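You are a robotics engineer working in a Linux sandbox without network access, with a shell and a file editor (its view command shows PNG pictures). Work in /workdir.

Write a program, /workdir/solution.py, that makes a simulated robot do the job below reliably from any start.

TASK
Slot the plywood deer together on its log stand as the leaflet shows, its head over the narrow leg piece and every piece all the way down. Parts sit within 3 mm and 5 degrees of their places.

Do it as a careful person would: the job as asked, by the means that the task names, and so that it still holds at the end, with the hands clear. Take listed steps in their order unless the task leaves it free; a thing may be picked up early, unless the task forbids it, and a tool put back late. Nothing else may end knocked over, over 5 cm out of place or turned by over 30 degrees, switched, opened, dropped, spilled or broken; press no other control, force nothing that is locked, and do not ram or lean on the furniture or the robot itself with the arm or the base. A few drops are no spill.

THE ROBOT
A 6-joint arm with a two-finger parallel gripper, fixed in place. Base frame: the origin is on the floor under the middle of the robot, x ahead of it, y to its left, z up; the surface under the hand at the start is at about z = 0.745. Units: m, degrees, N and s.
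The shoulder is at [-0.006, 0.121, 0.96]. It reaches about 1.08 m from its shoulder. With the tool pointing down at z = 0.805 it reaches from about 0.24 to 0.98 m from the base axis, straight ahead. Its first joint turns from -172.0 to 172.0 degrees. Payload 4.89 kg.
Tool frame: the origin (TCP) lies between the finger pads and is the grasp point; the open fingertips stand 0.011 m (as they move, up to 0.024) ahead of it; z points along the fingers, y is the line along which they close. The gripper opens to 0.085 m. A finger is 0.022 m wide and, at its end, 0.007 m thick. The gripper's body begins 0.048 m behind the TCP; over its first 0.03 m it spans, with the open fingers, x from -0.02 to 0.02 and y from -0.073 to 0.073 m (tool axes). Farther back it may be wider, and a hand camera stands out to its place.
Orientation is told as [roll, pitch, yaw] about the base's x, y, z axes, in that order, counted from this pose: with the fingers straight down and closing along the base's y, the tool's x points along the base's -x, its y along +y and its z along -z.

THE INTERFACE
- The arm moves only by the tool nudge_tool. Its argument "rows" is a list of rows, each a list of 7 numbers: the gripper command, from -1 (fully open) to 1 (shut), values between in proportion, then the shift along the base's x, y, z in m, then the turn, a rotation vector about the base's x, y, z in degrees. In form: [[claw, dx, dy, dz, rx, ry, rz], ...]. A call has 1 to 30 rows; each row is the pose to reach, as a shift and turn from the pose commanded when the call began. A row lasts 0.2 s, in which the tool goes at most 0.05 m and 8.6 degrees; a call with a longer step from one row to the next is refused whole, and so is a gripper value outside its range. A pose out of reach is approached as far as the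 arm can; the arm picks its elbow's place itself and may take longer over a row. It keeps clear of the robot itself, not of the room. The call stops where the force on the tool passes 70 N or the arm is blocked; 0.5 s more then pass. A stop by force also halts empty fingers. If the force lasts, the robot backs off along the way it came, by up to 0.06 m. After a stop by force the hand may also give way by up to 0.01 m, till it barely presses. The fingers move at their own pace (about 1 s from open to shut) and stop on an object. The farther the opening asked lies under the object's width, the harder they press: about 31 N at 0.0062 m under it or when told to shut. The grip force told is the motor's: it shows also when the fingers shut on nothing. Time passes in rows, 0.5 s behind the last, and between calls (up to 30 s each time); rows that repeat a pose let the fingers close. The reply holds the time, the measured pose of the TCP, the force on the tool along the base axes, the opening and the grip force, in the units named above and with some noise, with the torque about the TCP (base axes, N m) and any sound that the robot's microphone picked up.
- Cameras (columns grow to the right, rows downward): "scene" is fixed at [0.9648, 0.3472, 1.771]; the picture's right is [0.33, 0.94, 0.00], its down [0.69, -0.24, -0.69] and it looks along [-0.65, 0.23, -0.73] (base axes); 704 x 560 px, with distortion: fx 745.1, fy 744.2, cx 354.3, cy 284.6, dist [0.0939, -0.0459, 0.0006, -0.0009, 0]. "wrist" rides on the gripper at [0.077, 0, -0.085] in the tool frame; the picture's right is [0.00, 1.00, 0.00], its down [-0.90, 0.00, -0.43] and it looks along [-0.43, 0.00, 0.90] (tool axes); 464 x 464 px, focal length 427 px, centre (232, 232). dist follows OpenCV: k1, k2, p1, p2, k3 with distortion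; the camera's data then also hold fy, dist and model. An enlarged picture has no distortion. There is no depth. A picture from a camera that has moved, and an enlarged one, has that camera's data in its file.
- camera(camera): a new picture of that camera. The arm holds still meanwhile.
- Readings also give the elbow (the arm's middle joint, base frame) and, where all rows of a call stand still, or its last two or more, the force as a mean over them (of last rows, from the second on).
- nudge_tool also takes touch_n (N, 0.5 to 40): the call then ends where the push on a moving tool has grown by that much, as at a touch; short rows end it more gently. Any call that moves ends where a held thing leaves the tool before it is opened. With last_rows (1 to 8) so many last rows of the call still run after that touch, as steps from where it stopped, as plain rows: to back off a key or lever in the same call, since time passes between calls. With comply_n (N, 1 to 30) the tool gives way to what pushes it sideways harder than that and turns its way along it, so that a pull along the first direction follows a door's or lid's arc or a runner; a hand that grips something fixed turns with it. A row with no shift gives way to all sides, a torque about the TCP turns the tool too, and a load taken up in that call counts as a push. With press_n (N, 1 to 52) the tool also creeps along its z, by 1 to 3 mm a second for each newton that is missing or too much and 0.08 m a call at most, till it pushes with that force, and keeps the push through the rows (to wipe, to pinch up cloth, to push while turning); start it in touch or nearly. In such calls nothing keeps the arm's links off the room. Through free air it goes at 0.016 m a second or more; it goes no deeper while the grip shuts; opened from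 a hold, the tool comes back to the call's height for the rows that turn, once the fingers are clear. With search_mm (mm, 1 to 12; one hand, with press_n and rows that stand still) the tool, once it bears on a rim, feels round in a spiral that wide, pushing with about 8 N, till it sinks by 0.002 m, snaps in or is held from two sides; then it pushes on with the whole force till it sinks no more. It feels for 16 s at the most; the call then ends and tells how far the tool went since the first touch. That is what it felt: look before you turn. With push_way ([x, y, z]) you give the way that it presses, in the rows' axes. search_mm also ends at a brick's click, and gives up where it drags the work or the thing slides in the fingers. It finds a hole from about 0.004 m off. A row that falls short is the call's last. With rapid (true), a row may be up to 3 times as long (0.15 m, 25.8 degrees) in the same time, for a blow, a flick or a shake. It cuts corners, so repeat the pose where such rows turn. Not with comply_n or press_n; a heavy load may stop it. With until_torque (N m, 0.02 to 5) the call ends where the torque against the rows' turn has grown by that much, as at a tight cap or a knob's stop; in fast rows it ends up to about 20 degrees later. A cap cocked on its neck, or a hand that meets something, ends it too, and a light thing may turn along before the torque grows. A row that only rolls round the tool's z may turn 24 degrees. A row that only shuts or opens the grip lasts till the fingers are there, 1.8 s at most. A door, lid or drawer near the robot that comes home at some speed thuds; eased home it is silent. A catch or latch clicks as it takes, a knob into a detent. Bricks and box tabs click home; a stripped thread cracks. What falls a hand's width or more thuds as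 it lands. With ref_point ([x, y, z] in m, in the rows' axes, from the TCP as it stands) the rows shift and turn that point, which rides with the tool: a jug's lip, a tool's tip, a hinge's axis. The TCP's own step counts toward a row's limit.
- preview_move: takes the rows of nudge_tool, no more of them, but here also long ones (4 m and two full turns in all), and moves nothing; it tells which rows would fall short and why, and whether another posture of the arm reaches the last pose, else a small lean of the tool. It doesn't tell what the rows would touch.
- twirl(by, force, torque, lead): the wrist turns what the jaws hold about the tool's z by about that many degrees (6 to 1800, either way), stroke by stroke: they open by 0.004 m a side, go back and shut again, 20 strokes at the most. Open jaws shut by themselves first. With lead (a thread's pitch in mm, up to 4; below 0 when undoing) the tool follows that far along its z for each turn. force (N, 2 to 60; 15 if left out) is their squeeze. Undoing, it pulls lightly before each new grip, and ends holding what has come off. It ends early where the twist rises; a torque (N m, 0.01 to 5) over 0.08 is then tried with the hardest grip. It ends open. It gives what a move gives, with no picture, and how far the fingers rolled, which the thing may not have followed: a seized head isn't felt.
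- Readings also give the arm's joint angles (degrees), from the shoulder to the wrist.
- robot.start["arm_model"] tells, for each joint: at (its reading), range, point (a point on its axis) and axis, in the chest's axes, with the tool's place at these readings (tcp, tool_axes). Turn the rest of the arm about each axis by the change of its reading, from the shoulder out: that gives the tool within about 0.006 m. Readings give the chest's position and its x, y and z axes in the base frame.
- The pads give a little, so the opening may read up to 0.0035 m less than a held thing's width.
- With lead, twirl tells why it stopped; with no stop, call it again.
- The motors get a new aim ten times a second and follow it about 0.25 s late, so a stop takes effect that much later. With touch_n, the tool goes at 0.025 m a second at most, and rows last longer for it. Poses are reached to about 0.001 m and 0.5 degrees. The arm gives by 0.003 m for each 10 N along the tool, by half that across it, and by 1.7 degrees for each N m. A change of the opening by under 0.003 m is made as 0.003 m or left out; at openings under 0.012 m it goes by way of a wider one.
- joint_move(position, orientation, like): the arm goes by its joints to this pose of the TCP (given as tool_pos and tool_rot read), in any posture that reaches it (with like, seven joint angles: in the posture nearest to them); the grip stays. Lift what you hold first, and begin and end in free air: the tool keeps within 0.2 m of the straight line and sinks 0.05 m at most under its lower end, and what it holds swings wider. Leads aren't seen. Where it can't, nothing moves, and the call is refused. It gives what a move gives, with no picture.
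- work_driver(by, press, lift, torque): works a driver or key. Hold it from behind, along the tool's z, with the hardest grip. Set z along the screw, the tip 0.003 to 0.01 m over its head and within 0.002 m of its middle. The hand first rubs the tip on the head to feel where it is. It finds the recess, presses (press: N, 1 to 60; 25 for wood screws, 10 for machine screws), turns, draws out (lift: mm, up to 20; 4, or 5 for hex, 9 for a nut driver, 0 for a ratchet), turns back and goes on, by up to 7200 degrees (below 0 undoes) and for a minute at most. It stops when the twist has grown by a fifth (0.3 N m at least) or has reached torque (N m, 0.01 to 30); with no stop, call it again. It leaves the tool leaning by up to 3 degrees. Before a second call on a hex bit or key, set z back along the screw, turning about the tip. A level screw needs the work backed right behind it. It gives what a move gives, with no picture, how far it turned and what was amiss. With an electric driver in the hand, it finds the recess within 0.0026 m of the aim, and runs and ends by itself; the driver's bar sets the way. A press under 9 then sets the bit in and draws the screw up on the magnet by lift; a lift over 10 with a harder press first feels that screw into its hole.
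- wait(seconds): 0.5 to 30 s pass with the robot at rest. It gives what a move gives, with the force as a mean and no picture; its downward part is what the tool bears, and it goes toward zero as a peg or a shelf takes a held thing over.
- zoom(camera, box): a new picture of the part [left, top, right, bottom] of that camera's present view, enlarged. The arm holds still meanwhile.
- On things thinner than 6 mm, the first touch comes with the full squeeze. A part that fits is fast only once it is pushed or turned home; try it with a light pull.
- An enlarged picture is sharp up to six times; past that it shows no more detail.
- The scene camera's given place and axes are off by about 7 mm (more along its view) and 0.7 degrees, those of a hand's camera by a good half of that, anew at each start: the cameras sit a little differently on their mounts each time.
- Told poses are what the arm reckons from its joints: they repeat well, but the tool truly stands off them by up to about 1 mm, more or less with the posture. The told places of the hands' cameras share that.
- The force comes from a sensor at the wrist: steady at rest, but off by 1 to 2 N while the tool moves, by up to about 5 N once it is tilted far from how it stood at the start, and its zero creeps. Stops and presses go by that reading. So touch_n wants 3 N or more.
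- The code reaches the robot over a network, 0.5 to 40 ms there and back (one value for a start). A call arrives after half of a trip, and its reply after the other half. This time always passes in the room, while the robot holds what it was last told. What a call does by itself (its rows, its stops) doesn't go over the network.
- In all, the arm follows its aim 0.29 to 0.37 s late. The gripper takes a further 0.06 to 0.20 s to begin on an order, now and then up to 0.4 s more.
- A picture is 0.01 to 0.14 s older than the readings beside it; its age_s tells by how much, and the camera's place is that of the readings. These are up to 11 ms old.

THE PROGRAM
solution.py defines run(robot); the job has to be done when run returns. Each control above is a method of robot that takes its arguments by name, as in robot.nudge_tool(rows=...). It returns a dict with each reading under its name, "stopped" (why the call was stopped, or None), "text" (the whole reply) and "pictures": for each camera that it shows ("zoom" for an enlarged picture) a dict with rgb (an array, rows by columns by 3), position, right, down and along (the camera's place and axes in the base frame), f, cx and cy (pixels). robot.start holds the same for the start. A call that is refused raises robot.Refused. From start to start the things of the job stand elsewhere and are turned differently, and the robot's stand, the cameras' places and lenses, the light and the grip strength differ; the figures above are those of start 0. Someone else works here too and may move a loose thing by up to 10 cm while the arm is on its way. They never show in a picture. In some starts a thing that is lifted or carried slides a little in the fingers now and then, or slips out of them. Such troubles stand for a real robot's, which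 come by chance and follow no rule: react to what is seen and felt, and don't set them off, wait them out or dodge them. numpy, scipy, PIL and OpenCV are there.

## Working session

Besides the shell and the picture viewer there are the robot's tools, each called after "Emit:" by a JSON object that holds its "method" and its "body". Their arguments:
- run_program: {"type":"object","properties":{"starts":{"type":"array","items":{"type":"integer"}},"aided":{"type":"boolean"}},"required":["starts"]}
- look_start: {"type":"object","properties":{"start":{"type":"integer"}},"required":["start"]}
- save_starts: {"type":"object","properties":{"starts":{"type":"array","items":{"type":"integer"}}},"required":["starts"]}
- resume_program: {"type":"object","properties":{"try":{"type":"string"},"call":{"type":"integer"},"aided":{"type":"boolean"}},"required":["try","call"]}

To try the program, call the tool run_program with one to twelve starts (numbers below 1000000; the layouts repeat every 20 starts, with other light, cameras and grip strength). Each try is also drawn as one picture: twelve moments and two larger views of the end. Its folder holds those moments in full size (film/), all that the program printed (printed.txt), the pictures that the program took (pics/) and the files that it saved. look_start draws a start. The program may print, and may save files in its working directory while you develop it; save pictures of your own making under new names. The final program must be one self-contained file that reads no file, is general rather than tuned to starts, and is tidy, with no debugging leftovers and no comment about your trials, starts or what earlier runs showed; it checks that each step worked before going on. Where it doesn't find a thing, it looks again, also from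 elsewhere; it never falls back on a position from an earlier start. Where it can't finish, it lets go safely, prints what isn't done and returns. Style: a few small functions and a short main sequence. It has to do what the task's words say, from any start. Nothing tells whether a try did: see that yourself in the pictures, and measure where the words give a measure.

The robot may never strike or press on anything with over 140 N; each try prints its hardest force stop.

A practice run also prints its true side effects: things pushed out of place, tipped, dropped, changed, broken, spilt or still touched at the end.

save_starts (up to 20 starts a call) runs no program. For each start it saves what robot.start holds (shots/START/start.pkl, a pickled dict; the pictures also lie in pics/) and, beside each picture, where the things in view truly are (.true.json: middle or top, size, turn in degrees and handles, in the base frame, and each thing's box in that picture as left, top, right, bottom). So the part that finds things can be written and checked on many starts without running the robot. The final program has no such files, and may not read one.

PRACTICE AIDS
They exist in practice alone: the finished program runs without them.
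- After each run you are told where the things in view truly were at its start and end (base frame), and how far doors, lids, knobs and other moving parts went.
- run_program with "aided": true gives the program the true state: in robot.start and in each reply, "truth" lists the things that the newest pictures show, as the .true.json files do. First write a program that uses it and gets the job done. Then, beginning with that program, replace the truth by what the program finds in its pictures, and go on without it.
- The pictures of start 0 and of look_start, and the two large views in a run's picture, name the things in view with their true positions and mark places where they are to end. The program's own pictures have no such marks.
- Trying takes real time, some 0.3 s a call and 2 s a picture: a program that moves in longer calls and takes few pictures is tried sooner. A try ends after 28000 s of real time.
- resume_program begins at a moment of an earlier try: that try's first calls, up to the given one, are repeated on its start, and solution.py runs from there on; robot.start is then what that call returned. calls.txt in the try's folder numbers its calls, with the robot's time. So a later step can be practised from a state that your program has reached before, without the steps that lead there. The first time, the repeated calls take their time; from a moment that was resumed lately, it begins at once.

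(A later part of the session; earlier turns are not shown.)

View /tmp/m.png

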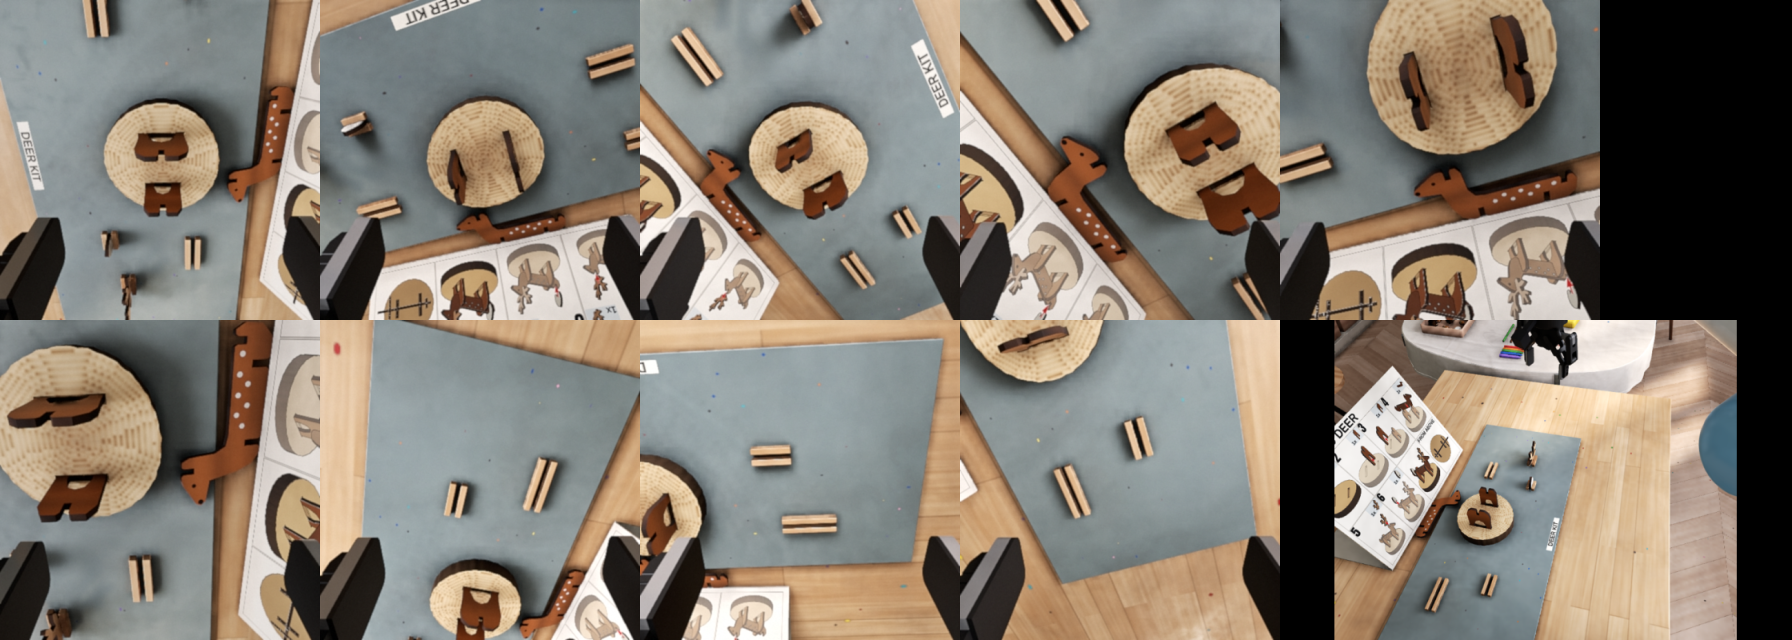

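```bash
cd /workdir; ls; cat dev/build.sh; wc -l dev/src/*.py
```

```text
__pycache__
dev
pics
runs
shots
solution.py
start0
#!/bin/bash
cd /workdir/dev; cat src/*.py > ../solution.py
for f in "$@"; do cat $f.py >> ../solution.py; done
python -m py_compile ../solution.py && wc -l ../solution.py
  275 dev/src/a_model.py
  224 dev/src/b_vision.py
  115 dev/src/c_arm.py
  614 dev/src/d_job.py
 1228 total
```

```bash
cd /workdir; cat dev/src/a_model.py dev/src/b_vision.py
```

```text
"""Slots the plywood deer together on its log stand.

Things are found by laying models of their edges on the camera pictures. Each piece is picked up,
measured in the hand over its slot, lowered by touch, let go and measured again.
Lengths are in mm, angles in degrees, poses are 4x4 frames, and a solid is a (plate, frame) pair.
"""
from contextlib import suppress
from functools import lru_cache
from itertools import compress, product
from statistics import harmonic_mean

import cv2
import numpy as np
from numpy.linalg import inv, norm
from scipy.ndimage import map_coordinates
from scipy.spatial import KDTree
from scipy.spatial.transform import Rotation

X, Y, Z = np.eye(3)
ORIGIN = np.eye(4)


class Trouble(Exception):
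    """A step did not work."""


class Lost(Exception):
    """A thing cannot be found or got at."""


# ---------------------------------------------------------------- geometry

def pose(at=(0, 0, 0), turn=(0, 0, 0)):
    frame = np.eye(4)
    frame[:3, :3] = Rotation.from_rotvec(turn, degrees=True).as_matrix()
    frame[:3, 3] = at
    return frame


def turn_of(frame):
    return Rotation.from_matrix(frame[:3, :3]).as_rotvec(degrees=True)


def apply(frame, points):
    return points @ frame[:3, :3].T + frame[:3, 3]


def unit(v):
    return v / np.maximum(norm(v, axis=-1, keepdims=True), 1e-9)


def raised(frame, height):
    return pose(height * Z) @ frame


def carried(frame, solids):
    return [(plate, frame @ own) for plate, own in solids]


def close(a, b, distance, angle):
    return norm(a[:3, 3] - b[:3, 3]) < distance and norm(turn_of(a @ inv(b))) < angle


def grid(*axes):
    return np.stack(np.meshgrid(*axes, indexing="ij"), -1).reshape(-1, len(axes)).astype(float)


def spread(reach, step):
    return np.arange(-(reach // step), reach // step + 1) * step


def mirrored(half):
    return half + [(-x, z) for x, z in reversed(half) if x]


def rectangle(x0, x1, z0, z1):
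    return [(x0, z0), (x1, z0), (x1, z1), (x0, z1)]


def along(outline, step):
    """Points along a closed outline in the x-z plane, and the outline's direction at each."""
    points, ways = [], []
    corners = np.insert(np.array(outline, float), 1, 0, axis=1)
    for a, b in zip(corners, np.roll(corners, -1, 0)):
        count = int(norm(b - a) / step + 0.5)
        points += [a + (b - a) * (k + 0.5) / count for k in range(count)]
        ways += [unit(b - a)] * count
    return np.array(points), np.array(ways)


class Plate:
    """A flat solid: a counter-clockwise outline in its x-z plane, with a thickness along y."""

    def __init__(self, outline, thick=6.0, step=1.0):
        self.half = thick / 2
        self.corners = np.insert(np.array(outline, float), 1, 0, axis=1)
        self.sides = np.roll(self.corners, -1, 0) - self.corners
        self.rim, self.ways = along(outline, step)
        self.hull = np.concatenate([self.corners + y * Y for y in (-self.half, self.half)])
        self.low, self.high = self.hull.min(0), self.hull.max(0)
        self.middle = (self.low + self.high) / 2
        across, _, up = [np.arange(a, b, 5 * step) for a, b in zip(self.low + (1.3, 0, 1.9), self.high)]
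        face = grid(across, [0], up)
        face, ring = face[self.hides(face, 1e6 * Y)], np.concatenate([self.rim[::3], self.corners])
        layers = np.linspace(-self.half, self.half, int(thick / 7) + 2)
        self.cloud = np.concatenate([face + self.half * Y, face - self.half * Y, *(ring + y * Y for y in layers)])
        self.marks, self.blot = self.cloud, 3.5 * step  # it shows no edges farther than blot from these points

    def edges(self, eye):
        """Points on the edges turned to the eye, their directions, and which way is lighter (0: unknown)."""
        out = np.cross(Y, self.ways)
        side_seen = np.sum(out * (eye - self.rim), 1) > 0
        found = []
        for s in (-1, 1):
            face_seen = s * eye[1] > self.half + 0.05 * norm(eye)
            lighter = (-out if face_seen else s * Y) * side_seen[:, None]
            keep = side_seen | face_seen
            points = self.rim + 0.02 * out + s * self.half * Y
            found.append((points[keep], self.ways[keep], lighter[keep]))
        out = unit(np.cross(Y, self.sides))
        side_seen = np.sum(out * (eye - self.corners), 1) > 0
        keep = side_seen != np.roll(side_seen, 1)
        bulge = unit(out + np.roll(out, 1, 0))[keep]
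        for y in np.linspace(-0.7, 0.7, 6) * self.half:
            found.append((self.corners[keep] + 0.02 * bulge + y * Y, np.tile(Y, (len(bulge), 1)), bulge))
        return [np.concatenate(column) for column in zip(*found)]

    def hides(self, points, eye):
        """Whether the plate lies between each point and the eye."""
        def cross(a, b):
            return a[..., 0] * b[..., 2] - a[..., 2] * b[..., 0]
        ray = eye - points + 1e-7
        slab = (np.array([[-1], [1]]) * (self.half - 0.005) - points[:, 1]) / ray[:, 1]
        enter, leave = np.clip(np.sort(slab, 0), 0, 1)[:, :, None]
        gap, slant = self.corners - points[:, None], cross(ray[:, None], self.sides) + 1e-12
        t, s = cross(gap, self.sides) / slant, cross(gap, ray[:, None]) / slant
        ahead = (s >= 0) & (s < 1) & (t > enter)
        return (leave > enter)[:, 0] & ((ahead.sum(1) % 2 == 1) | (ahead & (t < leave)).any(1))


def box(x0, x1, y0, y1, z0, z1):
    return Plate(rectangle(x0, x1, z0, z1), abs(y1 - y0)), pose((y0 + y1) / 2 * Y)


def cloud_of(solids):
    return np.concatenate([apply(frame, plate.cloud) for plate, frame in solids])


def hull_of(solids):
    return np.concatenate([apply(frame, plate.hull) for plate, frame in solids])


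def lowest(solids):
    return hull_of(solids)[:, 2].min()


def clashes(solids, points, margin):
    """Whether any of the points lies in the box round one of the solids."""
    for plate, frame in solids:
        local = apply(inv(frame), points)
        if np.all((local > plate.low - margin) & (local < plate.high + margin), 1).any():
            return True
    return False


# ---------------------------------------------------------------- the hand and the kit

DOWN, ABOUT, FLAT = pose(turn=180 * Y), pose(turn=180 * Z), pose(turn=90 * X)
PAD, FULL_OPENING = 11, 85


def fingertip(gap):
    """How far the fingertips stand ahead of the tool's origin at this opening."""
    return 24.2 - (gap / 2 - 4) ** 2 / 112


@lru_cache(None)
def hand(gap):
    """The hand as boxes in the tool frame; the first six are the fingers."""
    tip, g, solids = fingertip(gap), gap / 2, []
    for s in (-1, 1):
        solids += [box(-PAD, PAD, s * g, s * (g + 7), tip - 38, tip),
                   box(-7, 7, s * (g + 7), s * (g + 13), tip - 42, tip - 5),
                   box(-14, 14, s * g, s * (g + 32), tip - 58, tip - 40)]
    return solids + [box(-19, 19, -73, 73, -92, tip - 55), box(-38, 38, -40, 40, -150, -92),
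                     box(60, 95, -15, 15, -115, -80), box(35, 70, -15, 15, -125, -100),
                     box(-56, 0, -20, 20, -115, -72), box(-50, 45, -45, 45, -300, -150)]


def face_grips(x, z):
    """Grips on the two faces, from above, as (tool in the piece's frame, width held)."""
    leans = (0, -12, 12, -24, 24, -45, 45, -70, 70, -100, 100, -130, 130, -160, 160, 180)
    return [(pose((x, 0, z), lean * Y) @ DOWN @ pose(-fingertip(6) * Z), 6) for lean in leans]


def edge_grips(x, z, slant, width):
    """Grips across the edges, for a piece that lies on a face; the pads reach nearly to its underside."""
    grips = []
    for lean, side in product((45, 35, 55, 0, 20, -20, -45), (1, -1)):
        tool = pose(turn=slant * Y) @ pose(turn=side * (lean - 90) * X) @ DOWN @ pose(turn=90 * Z)
        corner = np.array([x, -2.2 * side, z])
        uphill = np.sign(round(side * tool[1, 0], 3)) * tool[:3, 0]
        tool[:3, 3] = corner + PAD * uphill - fingertip(width) * tool[:3, 2]
        grips.append((tool, width))
    return grips


class Piece(Plate):
    """A piece, with its seat in the stand's frame, how far its slots overlap there, and its holder's length."""

    def __init__(self, name, outline, seat, lap, holder, grips, pinches):
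        super().__init__(outline)
        self.name, self.lap, self.size = name, lap, norm(self.high - self.low)
        self.marks, self.blot = np.concatenate([self.rim + self.half * Y, self.rim - self.half * Y]), 1.5
        self.crosswise = bool(self.middle[0] == 0)
        self.seats = [pose(seat, yaw * Z) for yaw in ((90, -90) if self.crosswise else (0,))]
        self.holder = Plate(rectangle(-holder / 2, holder / 2, 0, 10), 23)
        grips = [g for at in grips for g in face_grips(*at)] + [g for at in pinches for g in edge_grips(*at)]
        self.grips = [(tool @ flip, width) for tool, width in grips for flip in (ORIGIN, ABOUT)]
        self.lifts = [(tool, width) for tool, width in self.grips if width > 6][:4]  # these stand it up from flat


class Slab(Plate):
    """A solid that lies flat and is known by outlines on its top, which are lighter outside than inside."""

    def __init__(self, outline, thick, drawn, step):
        super().__init__(outline, thick, step)
        self.rim, self.ways = [np.concatenate(column) for column in zip(*(along(line, step) for line in drawn))]
        ring, layers = along(outline, 3 * step)[0], np.linspace(-self.half, self.half, 5)
        self.marks = np.concatenate([self.rim + self.half * Y, *(ring + y * Y for y in layers)])

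    def edges(self, eye):
        return self.rim + self.half * Y, self.ways, np.cross(Y, self.ways)


BOARD_SIZE, BOARD_TOP, BOARD_THICK = np.array([740, 310]), 754, 9
BOARD_RIM = rectangle(-370, 370, -155, 155)
BOARD = (Slab(BOARD_RIM, 6, [BOARD_RIM], 2), raised(FLAT, -6))
LABEL = (Plate(rectangle(-50, 50, -12, 12), 1, step=2), pose((0, -132, -3)) @ FLAT)
LEAFLET = (Plate(rectangle(-420, 420, 0, 290), 2, step=4), pose((0, 178, -9), -15 * X))

# The stand's bark is ragged, so it is known by its slots: the short one is on the +x side.
BARK = [(72 * np.cos(angle), 72 * np.sin(angle)) for angle in np.arange(24) * np.pi / 12]
SLOTS = [rectangle(30.8, 37.2, -22.3, 22.3), rectangle(-37.2, -30.8, -27.3, 27.3)]
LOG = (Slab(BARK, 24.8, SLOTS, 1), raised(FLAT, 12.4))

NARROW = Piece("narrow leg piece", mirrored([
    (0, 40), (7, 36), (11, 22), (11, 0), (22, 0), (22, 66), (16, 78), (5.2, 78), (3.2, 75), (3.2, 62)]),
    seat=(34, 0, 12), lap=14, holder=52, grips=[(0, 35), (14, 45), (-14, 45)],
    pinches=[(0, 45, 0, 44), (0, 60, 0, 44), (0, 32, 0, 44), (0, 12, 0, 44), (16.5, 9, 0, 11), (-16.5, 9, 0, 11),
             (14, 39, 90, 78), (-14, 39, 90, 78)])
WIDE = Piece("wide leg piece", mirrored([
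    (0, 40), (9, 36), (16, 22), (16, 0), (27, 0), (27, 30), (29, 56), (26, 69), (17, 78), (5.2, 78), (3.2, 75),
    (3.2, 62)]),
    seat=(-34, 0, 12), lap=14, holder=62, grips=[(0, 35), (18, 45), (-18, 45)],
    pinches=[(0, 55, 0, 58), (0, 24, 0, 54), (0, 10, 0, 54), (21.5, 9, 0, 11), (-21.5, 9, 0, 11),
             (16.5, 39, 90, 78), (-16.5, 39, 90, 78)])
BODY = Piece("body", [
    (-54, 0), (-39.2, 0), (-37.2, 3), (-37.2, 16), (-30.8, 16), (-30.8, 3), (-28.8, 0), (28.8, 0), (30.8, 3),
    (30.8, 16), (37.2, 16), (37.2, 3), (39.2, 0), (44, 0), (55, 7), (62, 22), (68, 48), (90, 51), (94, 55.5),
    (92, 60), (72, 73), (66, 75), (61.7, 75), (60.2, 72.7), (60.2, 63), (53.8, 63), (53.8, 72.7), (52.3, 75),
    (48, 75), (44, 68), (42, 44), (36, 34), (26, 32), (-47.3, 32), (-48.8, 29.7), (-48.8, 22), (-55.2, 22),
    (-55.2, 29.7), (-56.7, 32), (-60, 32), (-65, 24), (-64, 10)],
    seat=(0, 0, 58), lap=32, holder=79, grips=[(12, 14), (-15, 14), (55, 40)],
    pinches=[(68.6, 57.6, 4.8, 51), (12, 16, 90, 32), (-15, 16, 90, 32), (-44, 16, 90, 32)])
ANTLERS = Piece("antlers", mirrored([
    (3.2, 10), (3.2, 2.3), (4.7, 0), (12, 0), (14, 12), (26, 13), (34, 22), (23, 23), (14, 20), (17, 31), (27, 35),
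    (36, 44), (33, 48), (24, 41), (28, 58), (23, 60), (17, 43), (13, 53), (8, 51), (11, 37), (6, 25), (0, 24)]),
    seat=(57, 0, 111), lap=22, holder=41, grips=[(0, 24.5), (20, 22), (-20, 22)],
    pinches=[(0, 44, 0, 72), (0, 22, 0, 68), (0, 2.5, 0, 26), (9.5, 26.3, 90, 52.5), (-9.5, 26.3, 90, 52.5)])
TAIL = Piece("tail", mirrored([
    (3.2, 9), (3.2, 2.3), (4.7, 0), (10, 0), (13, 12), (12, 23), (7, 33), (0, 39)]),
    seat=(-52, 0, 71), lap=19, holder=31, grips=[(0, 21.5)],
    pinches=[(0, 17.5, 0, 25.5), (0, 12, 0, 26), (0, 19.5, 90, 39)])
PIECES = [NARROW, WIDE, BODY, ANTLERS, TAIL]
# ---------------------------------------------------------------- seeing

LIGHTNESS = np.float32([1.3, 0.3, 0])  # the burnt edges differ most from the faces in red
UNKNOWN = 0.2  # the evidence for an edge that is hidden or off the picture


class View:
    """A picture, its camera, and the solids of the robot that may stand in the way."""

    def __init__(self, picture, blocks=()):
        self.rgb = picture["rgb"].astype(np.float32)
        self.size = np.array(self.rgb.shape[1::-1])
        self.f, self.centre = picture["f"], np.array([picture["cx"], picture["cy"]]) - 0.5
        self.camera = pose(1000 * np.array(picture["position"]))
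        axes = np.stack([picture["right"], picture["down"], picture["along"]], 1)
        self.camera[:3, :3] = Rotation.from_matrix(axes).as_matrix()
        self.blocks, self.slopes = list(blocks), {}

    def project(self, points, camera=None):
        local = apply(inv(self.camera if camera is None else camera), points)
        return self.centre + self.f * local[..., :2] / np.maximum(local[..., 2:], 1)

    def scale(self, points):
        return self.f / norm(points - self.camera[:3, 3], axis=-1)

    def gradients(self, blur):
        if blur not in self.slopes:
            soft = cv2.GaussianBlur(self.rgb, (0, 0), blur)
            self.slopes[blur] = np.array([cv2.Sobel(soft, -1, *way, scale=blur / 8) for way in ((1, 0), (0, 1))])
        return self.slopes[blur]

    def edges(self, parts, others, every=1):
        """The parts' unhidden edge points, their pixels, the way across the edge and its expected sign."""
        eye, found = self.camera[:3, 3], []
        for plate, frame in parts:
            points, ways, lighter = [column[::every] for column in plate.edges(apply(inv(frame), eye))]
            found.append((apply(frame, points), ways @ frame[:3, :3].T, lighter @ frame[:3, :3].T))
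        points, ways, lighter = [np.concatenate(column) for column in zip(*found)]
        keep = np.abs(np.sum(ways * unit(eye - points), 1)) < 0.985
        for plate, frame in parts + others:
            keep[keep] = ~plate.hides(apply(inv(frame), points[keep]), apply(inv(frame), eye))
        points, pixels = points[keep], self.project(points[keep])
        across = unit(self.project(points + ways[keep]) - pixels)[:, ::-1] * (1, -1)
        return points, pixels, across, np.sign(np.sum((self.project(points + lighter[keep]) - pixels) * across, 1))

    def trace(self, parts, others, reach):
        """Pairs each visible model point with the best picture edge within reach across it."""
        points, pixels, across, sign = self.edges(parts, others + self.blocks)
        inside = np.all((pixels > 4) & (pixels < self.size - 5), 1)
        points, pixels, across, sign = points[inside], pixels[inside], across[inside], sign[inside, None]
        if not len(points):
            return points, pixels, across, inside[inside]
        span = max(reach * np.median(self.scale(points)), 2.5)
        steps = np.linspace(-span, span, 41)
        lines = (pixels[:, None] + steps[:, None] * across[:, None]).astype(np.float32)
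        gx, gy = [cv2.remap(g, lines, None, cv2.INTER_CUBIC) for g in self.gradients(max(1, int(span / 10)))]
        nx, ny = across.T[:, :, None, None]
        slope, skew = gx * nx + gy * ny, norm(gx * ny - gy * nx, axis=2)
        strength = np.where(sign == 0, norm(slope, axis=2), sign * (slope @ LIGHTNESS))
        before, here, after = strength[:, :-2], strength[:, 1:-1], strength[:, 2:]
        peak = (here >= before) & (here > after) & (here > np.maximum(4, 2 * skew[:, 1:-1]))
        merit = peak * np.sqrt(np.abs(here)) * (1 - 0.6 * np.abs(steps[1:-1]) / span)
        shift = steps[1:-1] + span / 40 * (before - after) / np.minimum(before - 2 * here + after, -1e-6)
        shift = shift[np.arange(len(points)), merit.argmax(1)]
        return points, pixels + shift[:, None] * across, across, peak.any(1)

    def clear_of(self, centres, radius):
        """Whether each pixel's line of sight misses all these balls."""
        rays = unit(np.insert(grid(*map(np.arange, self.size)) - self.centre, 2, self.f, 1))
        balls = apply(inv(self.camera), centres)
        misses = [np.maximum(rays @ ball, 0) ** 2 < ball @ ball - radius ** 2 for ball in balls]
        return np.all(misses, 0).reshape(self.size).T

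    def unexplained(self, known):
        """1 at each pixel, but 0 where the known solids may show edges."""
        mask = np.ones(self.rgb.shape[:2], np.float32)
        for plate, frame in known:
            points = apply(frame, plate.marks)
            pixels, radii = np.clip(self.project(points), -999, 9999), plate.blot * self.scale(points) + 1
            for pixel, radius in zip(np.rint(pixels).astype(int).tolist(), np.rint(radii).astype(int).tolist()):
                cv2.circle(mask, pixel, radius, 0, -1)
        return mask

    def strays(self, known, points, radius):
        """How dense the sharp edges that belong to none of the known solids are round each point."""
        sharp = np.clip(norm(self.gradients(1), axis=0).max(2) / 10 - 1, 0, 1) * self.unexplained(known + self.blocks)
        mass = cv2.GaussianBlur(sharp, (0, 0), radius * np.median(self.scale(points)), borderType=cv2.BORDER_CONSTANT)
        return map_coordinates(mass, self.project(points).T[::-1], order=1)

    def evidence(self, reach, known):
        """How strong an edge lies within reach (pixels) of each pixel, for 16 directions; signed, then unsigned."""
        mask = self.unexplained(known)
        gx, gy = self.gradients(max(1, int(reach / 3))) * mask[..., None]
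        signed, unsigned = [], []
        disc = cv2.getStructuringElement(cv2.MORPH_ELLIPSE, (2 * int(reach) + 1,) * 2)
        for angle in np.arange(16) * np.pi / 8:
            nx, ny = float(np.cos(angle)), float(np.sin(angle))
            slope, skew = gx * nx + gy * ny, norm(gx * ny - gy * nx, axis=2)
            signed.append(slope @ LIGHTNESS - 2 * skew)
            unsigned.append(norm(slope, axis=2) - 2 * skew)
        maps = [cv2.dilate(np.clip((strength - 5) / 30, 0, 1), disc) for strength in signed + unsigned]
        maps = np.array([np.maximum(cv2.GaussianBlur(m, (0, 0), reach / 2), UNKNOWN * (1 - mask)) for m in maps])
        maps[:, [0, -1]] = maps[:, :, [0, -1]] = UNKNOWN
        return maps


def settle(errors, state, slack, reach):
    """The state that makes the errors small, heeding outliers less and less, and straying little beyond the slack."""
    error = np.concatenate(errors(state))
    jacobian = np.stack([np.concatenate(errors(state + d)) - error for d in 1e-3 * np.eye(len(state))], 1) / 1e-3
    for width in (0.6, 0.4, 0.3, 0.2, 0.2):
        weighted = jacobian.T / ((width * reach) ** 2 + error ** 2) / 6
        step = np.linalg.solve(weighted @ jacobian + np.diag(slack ** -2), weighted @ error + state / slack ** 2)
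        state, error = state - step, error - jacobian @ step
    return state


def fit(parts, frame, slack, views, others=(), reaches=(3, 1.5, 0.8, 0.4), mount_slack=()):
    """Moves a rigid group of solids until its edges lie on the pictures' edges.

    slack is how far it may be off along and about its own axes; with mount_slack the cameras move too.
    Gives the frame and the share of its edges that the pictures bear out; of three or more, the worst is left out.
    """
    slack, told = np.array([*slack, *mount_slack], float), [view.camera for view in views]
    state = np.zeros(len(slack))

    def cameras(x):
        return [camera @ pose(x[6:9], x[9:]) for camera in told] if mount_slack else told

    def errors(x):
        moved = frame @ pose(x[:3], x[3:6]) @ inv(now)
        return [(np.sum((view.project(apply(moved, points), camera) - pixels) * across, 1) / view.scale(points))[seen]
                for view, camera, (points, pixels, across, seen) in zip(views, cameras(x), traces)]

    for reach in reaches:
        now = frame @ pose(state[:3], state[3:6])
        traces = [view.trace(carried(now, parts), list(others), reach) for view in views]
        state = settle(errors, state, slack, reach)
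        for view, camera in zip(views, cameras(state)):
            view.camera = camera
    shares = []
    for view, error, (points, *_) in zip(views, errors(state), traces):
        tolerance = max(0.8 * reaches[-1], 0.8 / view.scale(now[:3, 3]))
        shares.append((np.sum(np.abs(error) < tolerance) + 0.1) / max(len(points), 40))
    return frame @ pose(state[:3], state[3:6]), harmonic_mean(sorted(shares)[len(views) > 2:])


def support(view, parts, frames, shifts, step, others, known):
    """How well the picture bears out each frame moved by each shift; edges that overlap in it count once."""
    cell, every = step * view.scale(frames[0][:3, 3]), 1 + sum(len(plate.rim) for plate, _ in parts) // 70
    maps, back = view.evidence(max(1.5, 0.6 * cell), list(known)) - UNKNOWN, inv(view.camera)
    offsets, scores = (shifts @ back[:3, :3].T).T.astype(np.float32)[:, None], []
    for frame in frames:
        points, pixels, across, sign = view.edges(carried(frame, parts), list(others), every)
        way = np.round(np.arctan2(across[:, 1], across[:, 0]) * 8 / np.pi) + 8 * (sign < 0)
        kind = (way % 16 + 16 * (sign == 0)).astype(np.int32)[:, None]
        x, y, z = apply(back, points).T.astype(np.float32)[:, :, None] + offsets
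        column, row = [np.clip(float(view.f) * v / z + float(c + 0.5), 0, n - 1).astype(np.int32)
                       for v, c, n in zip((x, y), view.centre, view.size.tolist())]
        _, group, sizes = np.unique(pixels // cell @ (1e4, 4) + way % 8 // 2, return_inverse=True, return_counts=True)
        found = maps.ravel()[(kind * maps.shape[1] + row) * maps.shape[2] + column]
        scores.append(np.float32(1 / sizes[group]) @ found)
    return np.array(scores)


def search(parts, frames, shifts, views, step, count=8, others=(), known=()):
    """The likeliest poses among all the frames moved by all the shifts, which lie a step apart."""
    scores, best = sum(support(view, parts, frames, shifts, step, others, known) for view in views), []
    for index in np.argsort(-scores, axis=None)[:250 * count]:
        frame = pose(shifts[index % len(shifts)]) @ frames[index // len(shifts)]
        if not any(close(frame, other, 2.1 * step, 4 * step) for other in best):
            best.append(frame)
        if len(best) == count:
            break
    return best


def best_fit(parts, guesses, *how):
    return max((fit(parts, guess, *how) for guess in guesses), key=lambda found: found[1])


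def locate(parts, frames, shifts, views, step, slack, others=(), count=8):
    """Searches, then fits the likeliest poses; gives the best frame and its share."""
    guesses = search(parts, frames, shifts, views, step, count, known=others)
    return best_fit(parts, guesses, slack, views, others, (step, step / 2, step / 4, max(step / 8, 0.4)))


def read_slots(view, stand):
    """The bare stand's frame, centred on its two dark slots and turned so that the shorter one is at +x."""
    steps, dark = spread(40, 1), []
    for x in (34, -34):
        pixels = view.project(apply(stand, grid(x + spread(9, 1), steps, [25])))
        light = map_coordinates(view.rgb.sum(2), pixels.T[::-1], order=1).reshape(-1, len(steps))
        dark.append(steps[light[6:-6].min(0) < 0.55 * np.minimum(light[0], light[-1])])
    if abs(len(dark[0]) - len(dark[1])) < 4:
        raise Trouble("the stand's slots cannot be told apart")
    return stand @ pose(np.concatenate(dark).mean() * Y) @ (ORIGIN if len(dark[0]) < len(dark[1]) else ABOUT)


def spot_board(view, middle, unhidden):
    """The frame of the cool-coloured board on the warm table, y away from the robot, and the warmest spot on it."""
    soft, cell = cv2.GaussianBlur(view.rgb, (0, 0), 1.5), 5
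    warmth = np.clip((soft[..., 0] - soft[..., 2]) / (soft.sum(2) + 30), -0.05, 0.15)
    axis = spread(1300, cell)
    ground, best = grid(axis, axis, [0]), (-np.inf,)
    too_far = norm(ground, axis=1).reshape(len(axis), -1) > 950
    for yaw in range(0, 180, 3):
        frame = pose((*middle[:2], BOARD_TOP), yaw * Z)
        pixels = view.project(apply(frame, ground)).reshape(len(axis), -1, 2).astype(np.float32)
        plan = cv2.remap(np.dstack([warmth * unhidden, unhidden]), pixels, None, cv2.INTER_LINEAR)
        inner, outer = [cv2.boxFilter(plan, -1, (BOARD_SIZE[::-1] + rim) // cell, normalize=False) for rim in (0, 60)]
        contrast = (outer - inner)[..., 0] / ((outer - inner)[..., 1] + 600) - inner[..., 0] / (inner[..., 1] + 1)
        contrast[too_far | (inner[..., 1] < 0.5 * BOARD_SIZE.prod() / cell ** 2)] = -1
        if contrast.max() > best[0]:
            spot = ground[contrast.argmax()]
            inland = np.all(np.abs(ground - spot)[:, :2] <= BOARD_SIZE / 2 - 65, 1)
            blobs = np.where(inland, cv2.blur(plan[..., 0], (22, 22)).ravel(), -1)
            best = contrast.max(), frame @ pose(spot), apply(frame, ground[blobs.argmax()])
    contrast, board, blob = best
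    if contrast < 0.025:
        return None, None
    return board if board[:3, 1] @ (board[:3, 3] - middle) > 0 else board @ ABOUT, blob
```

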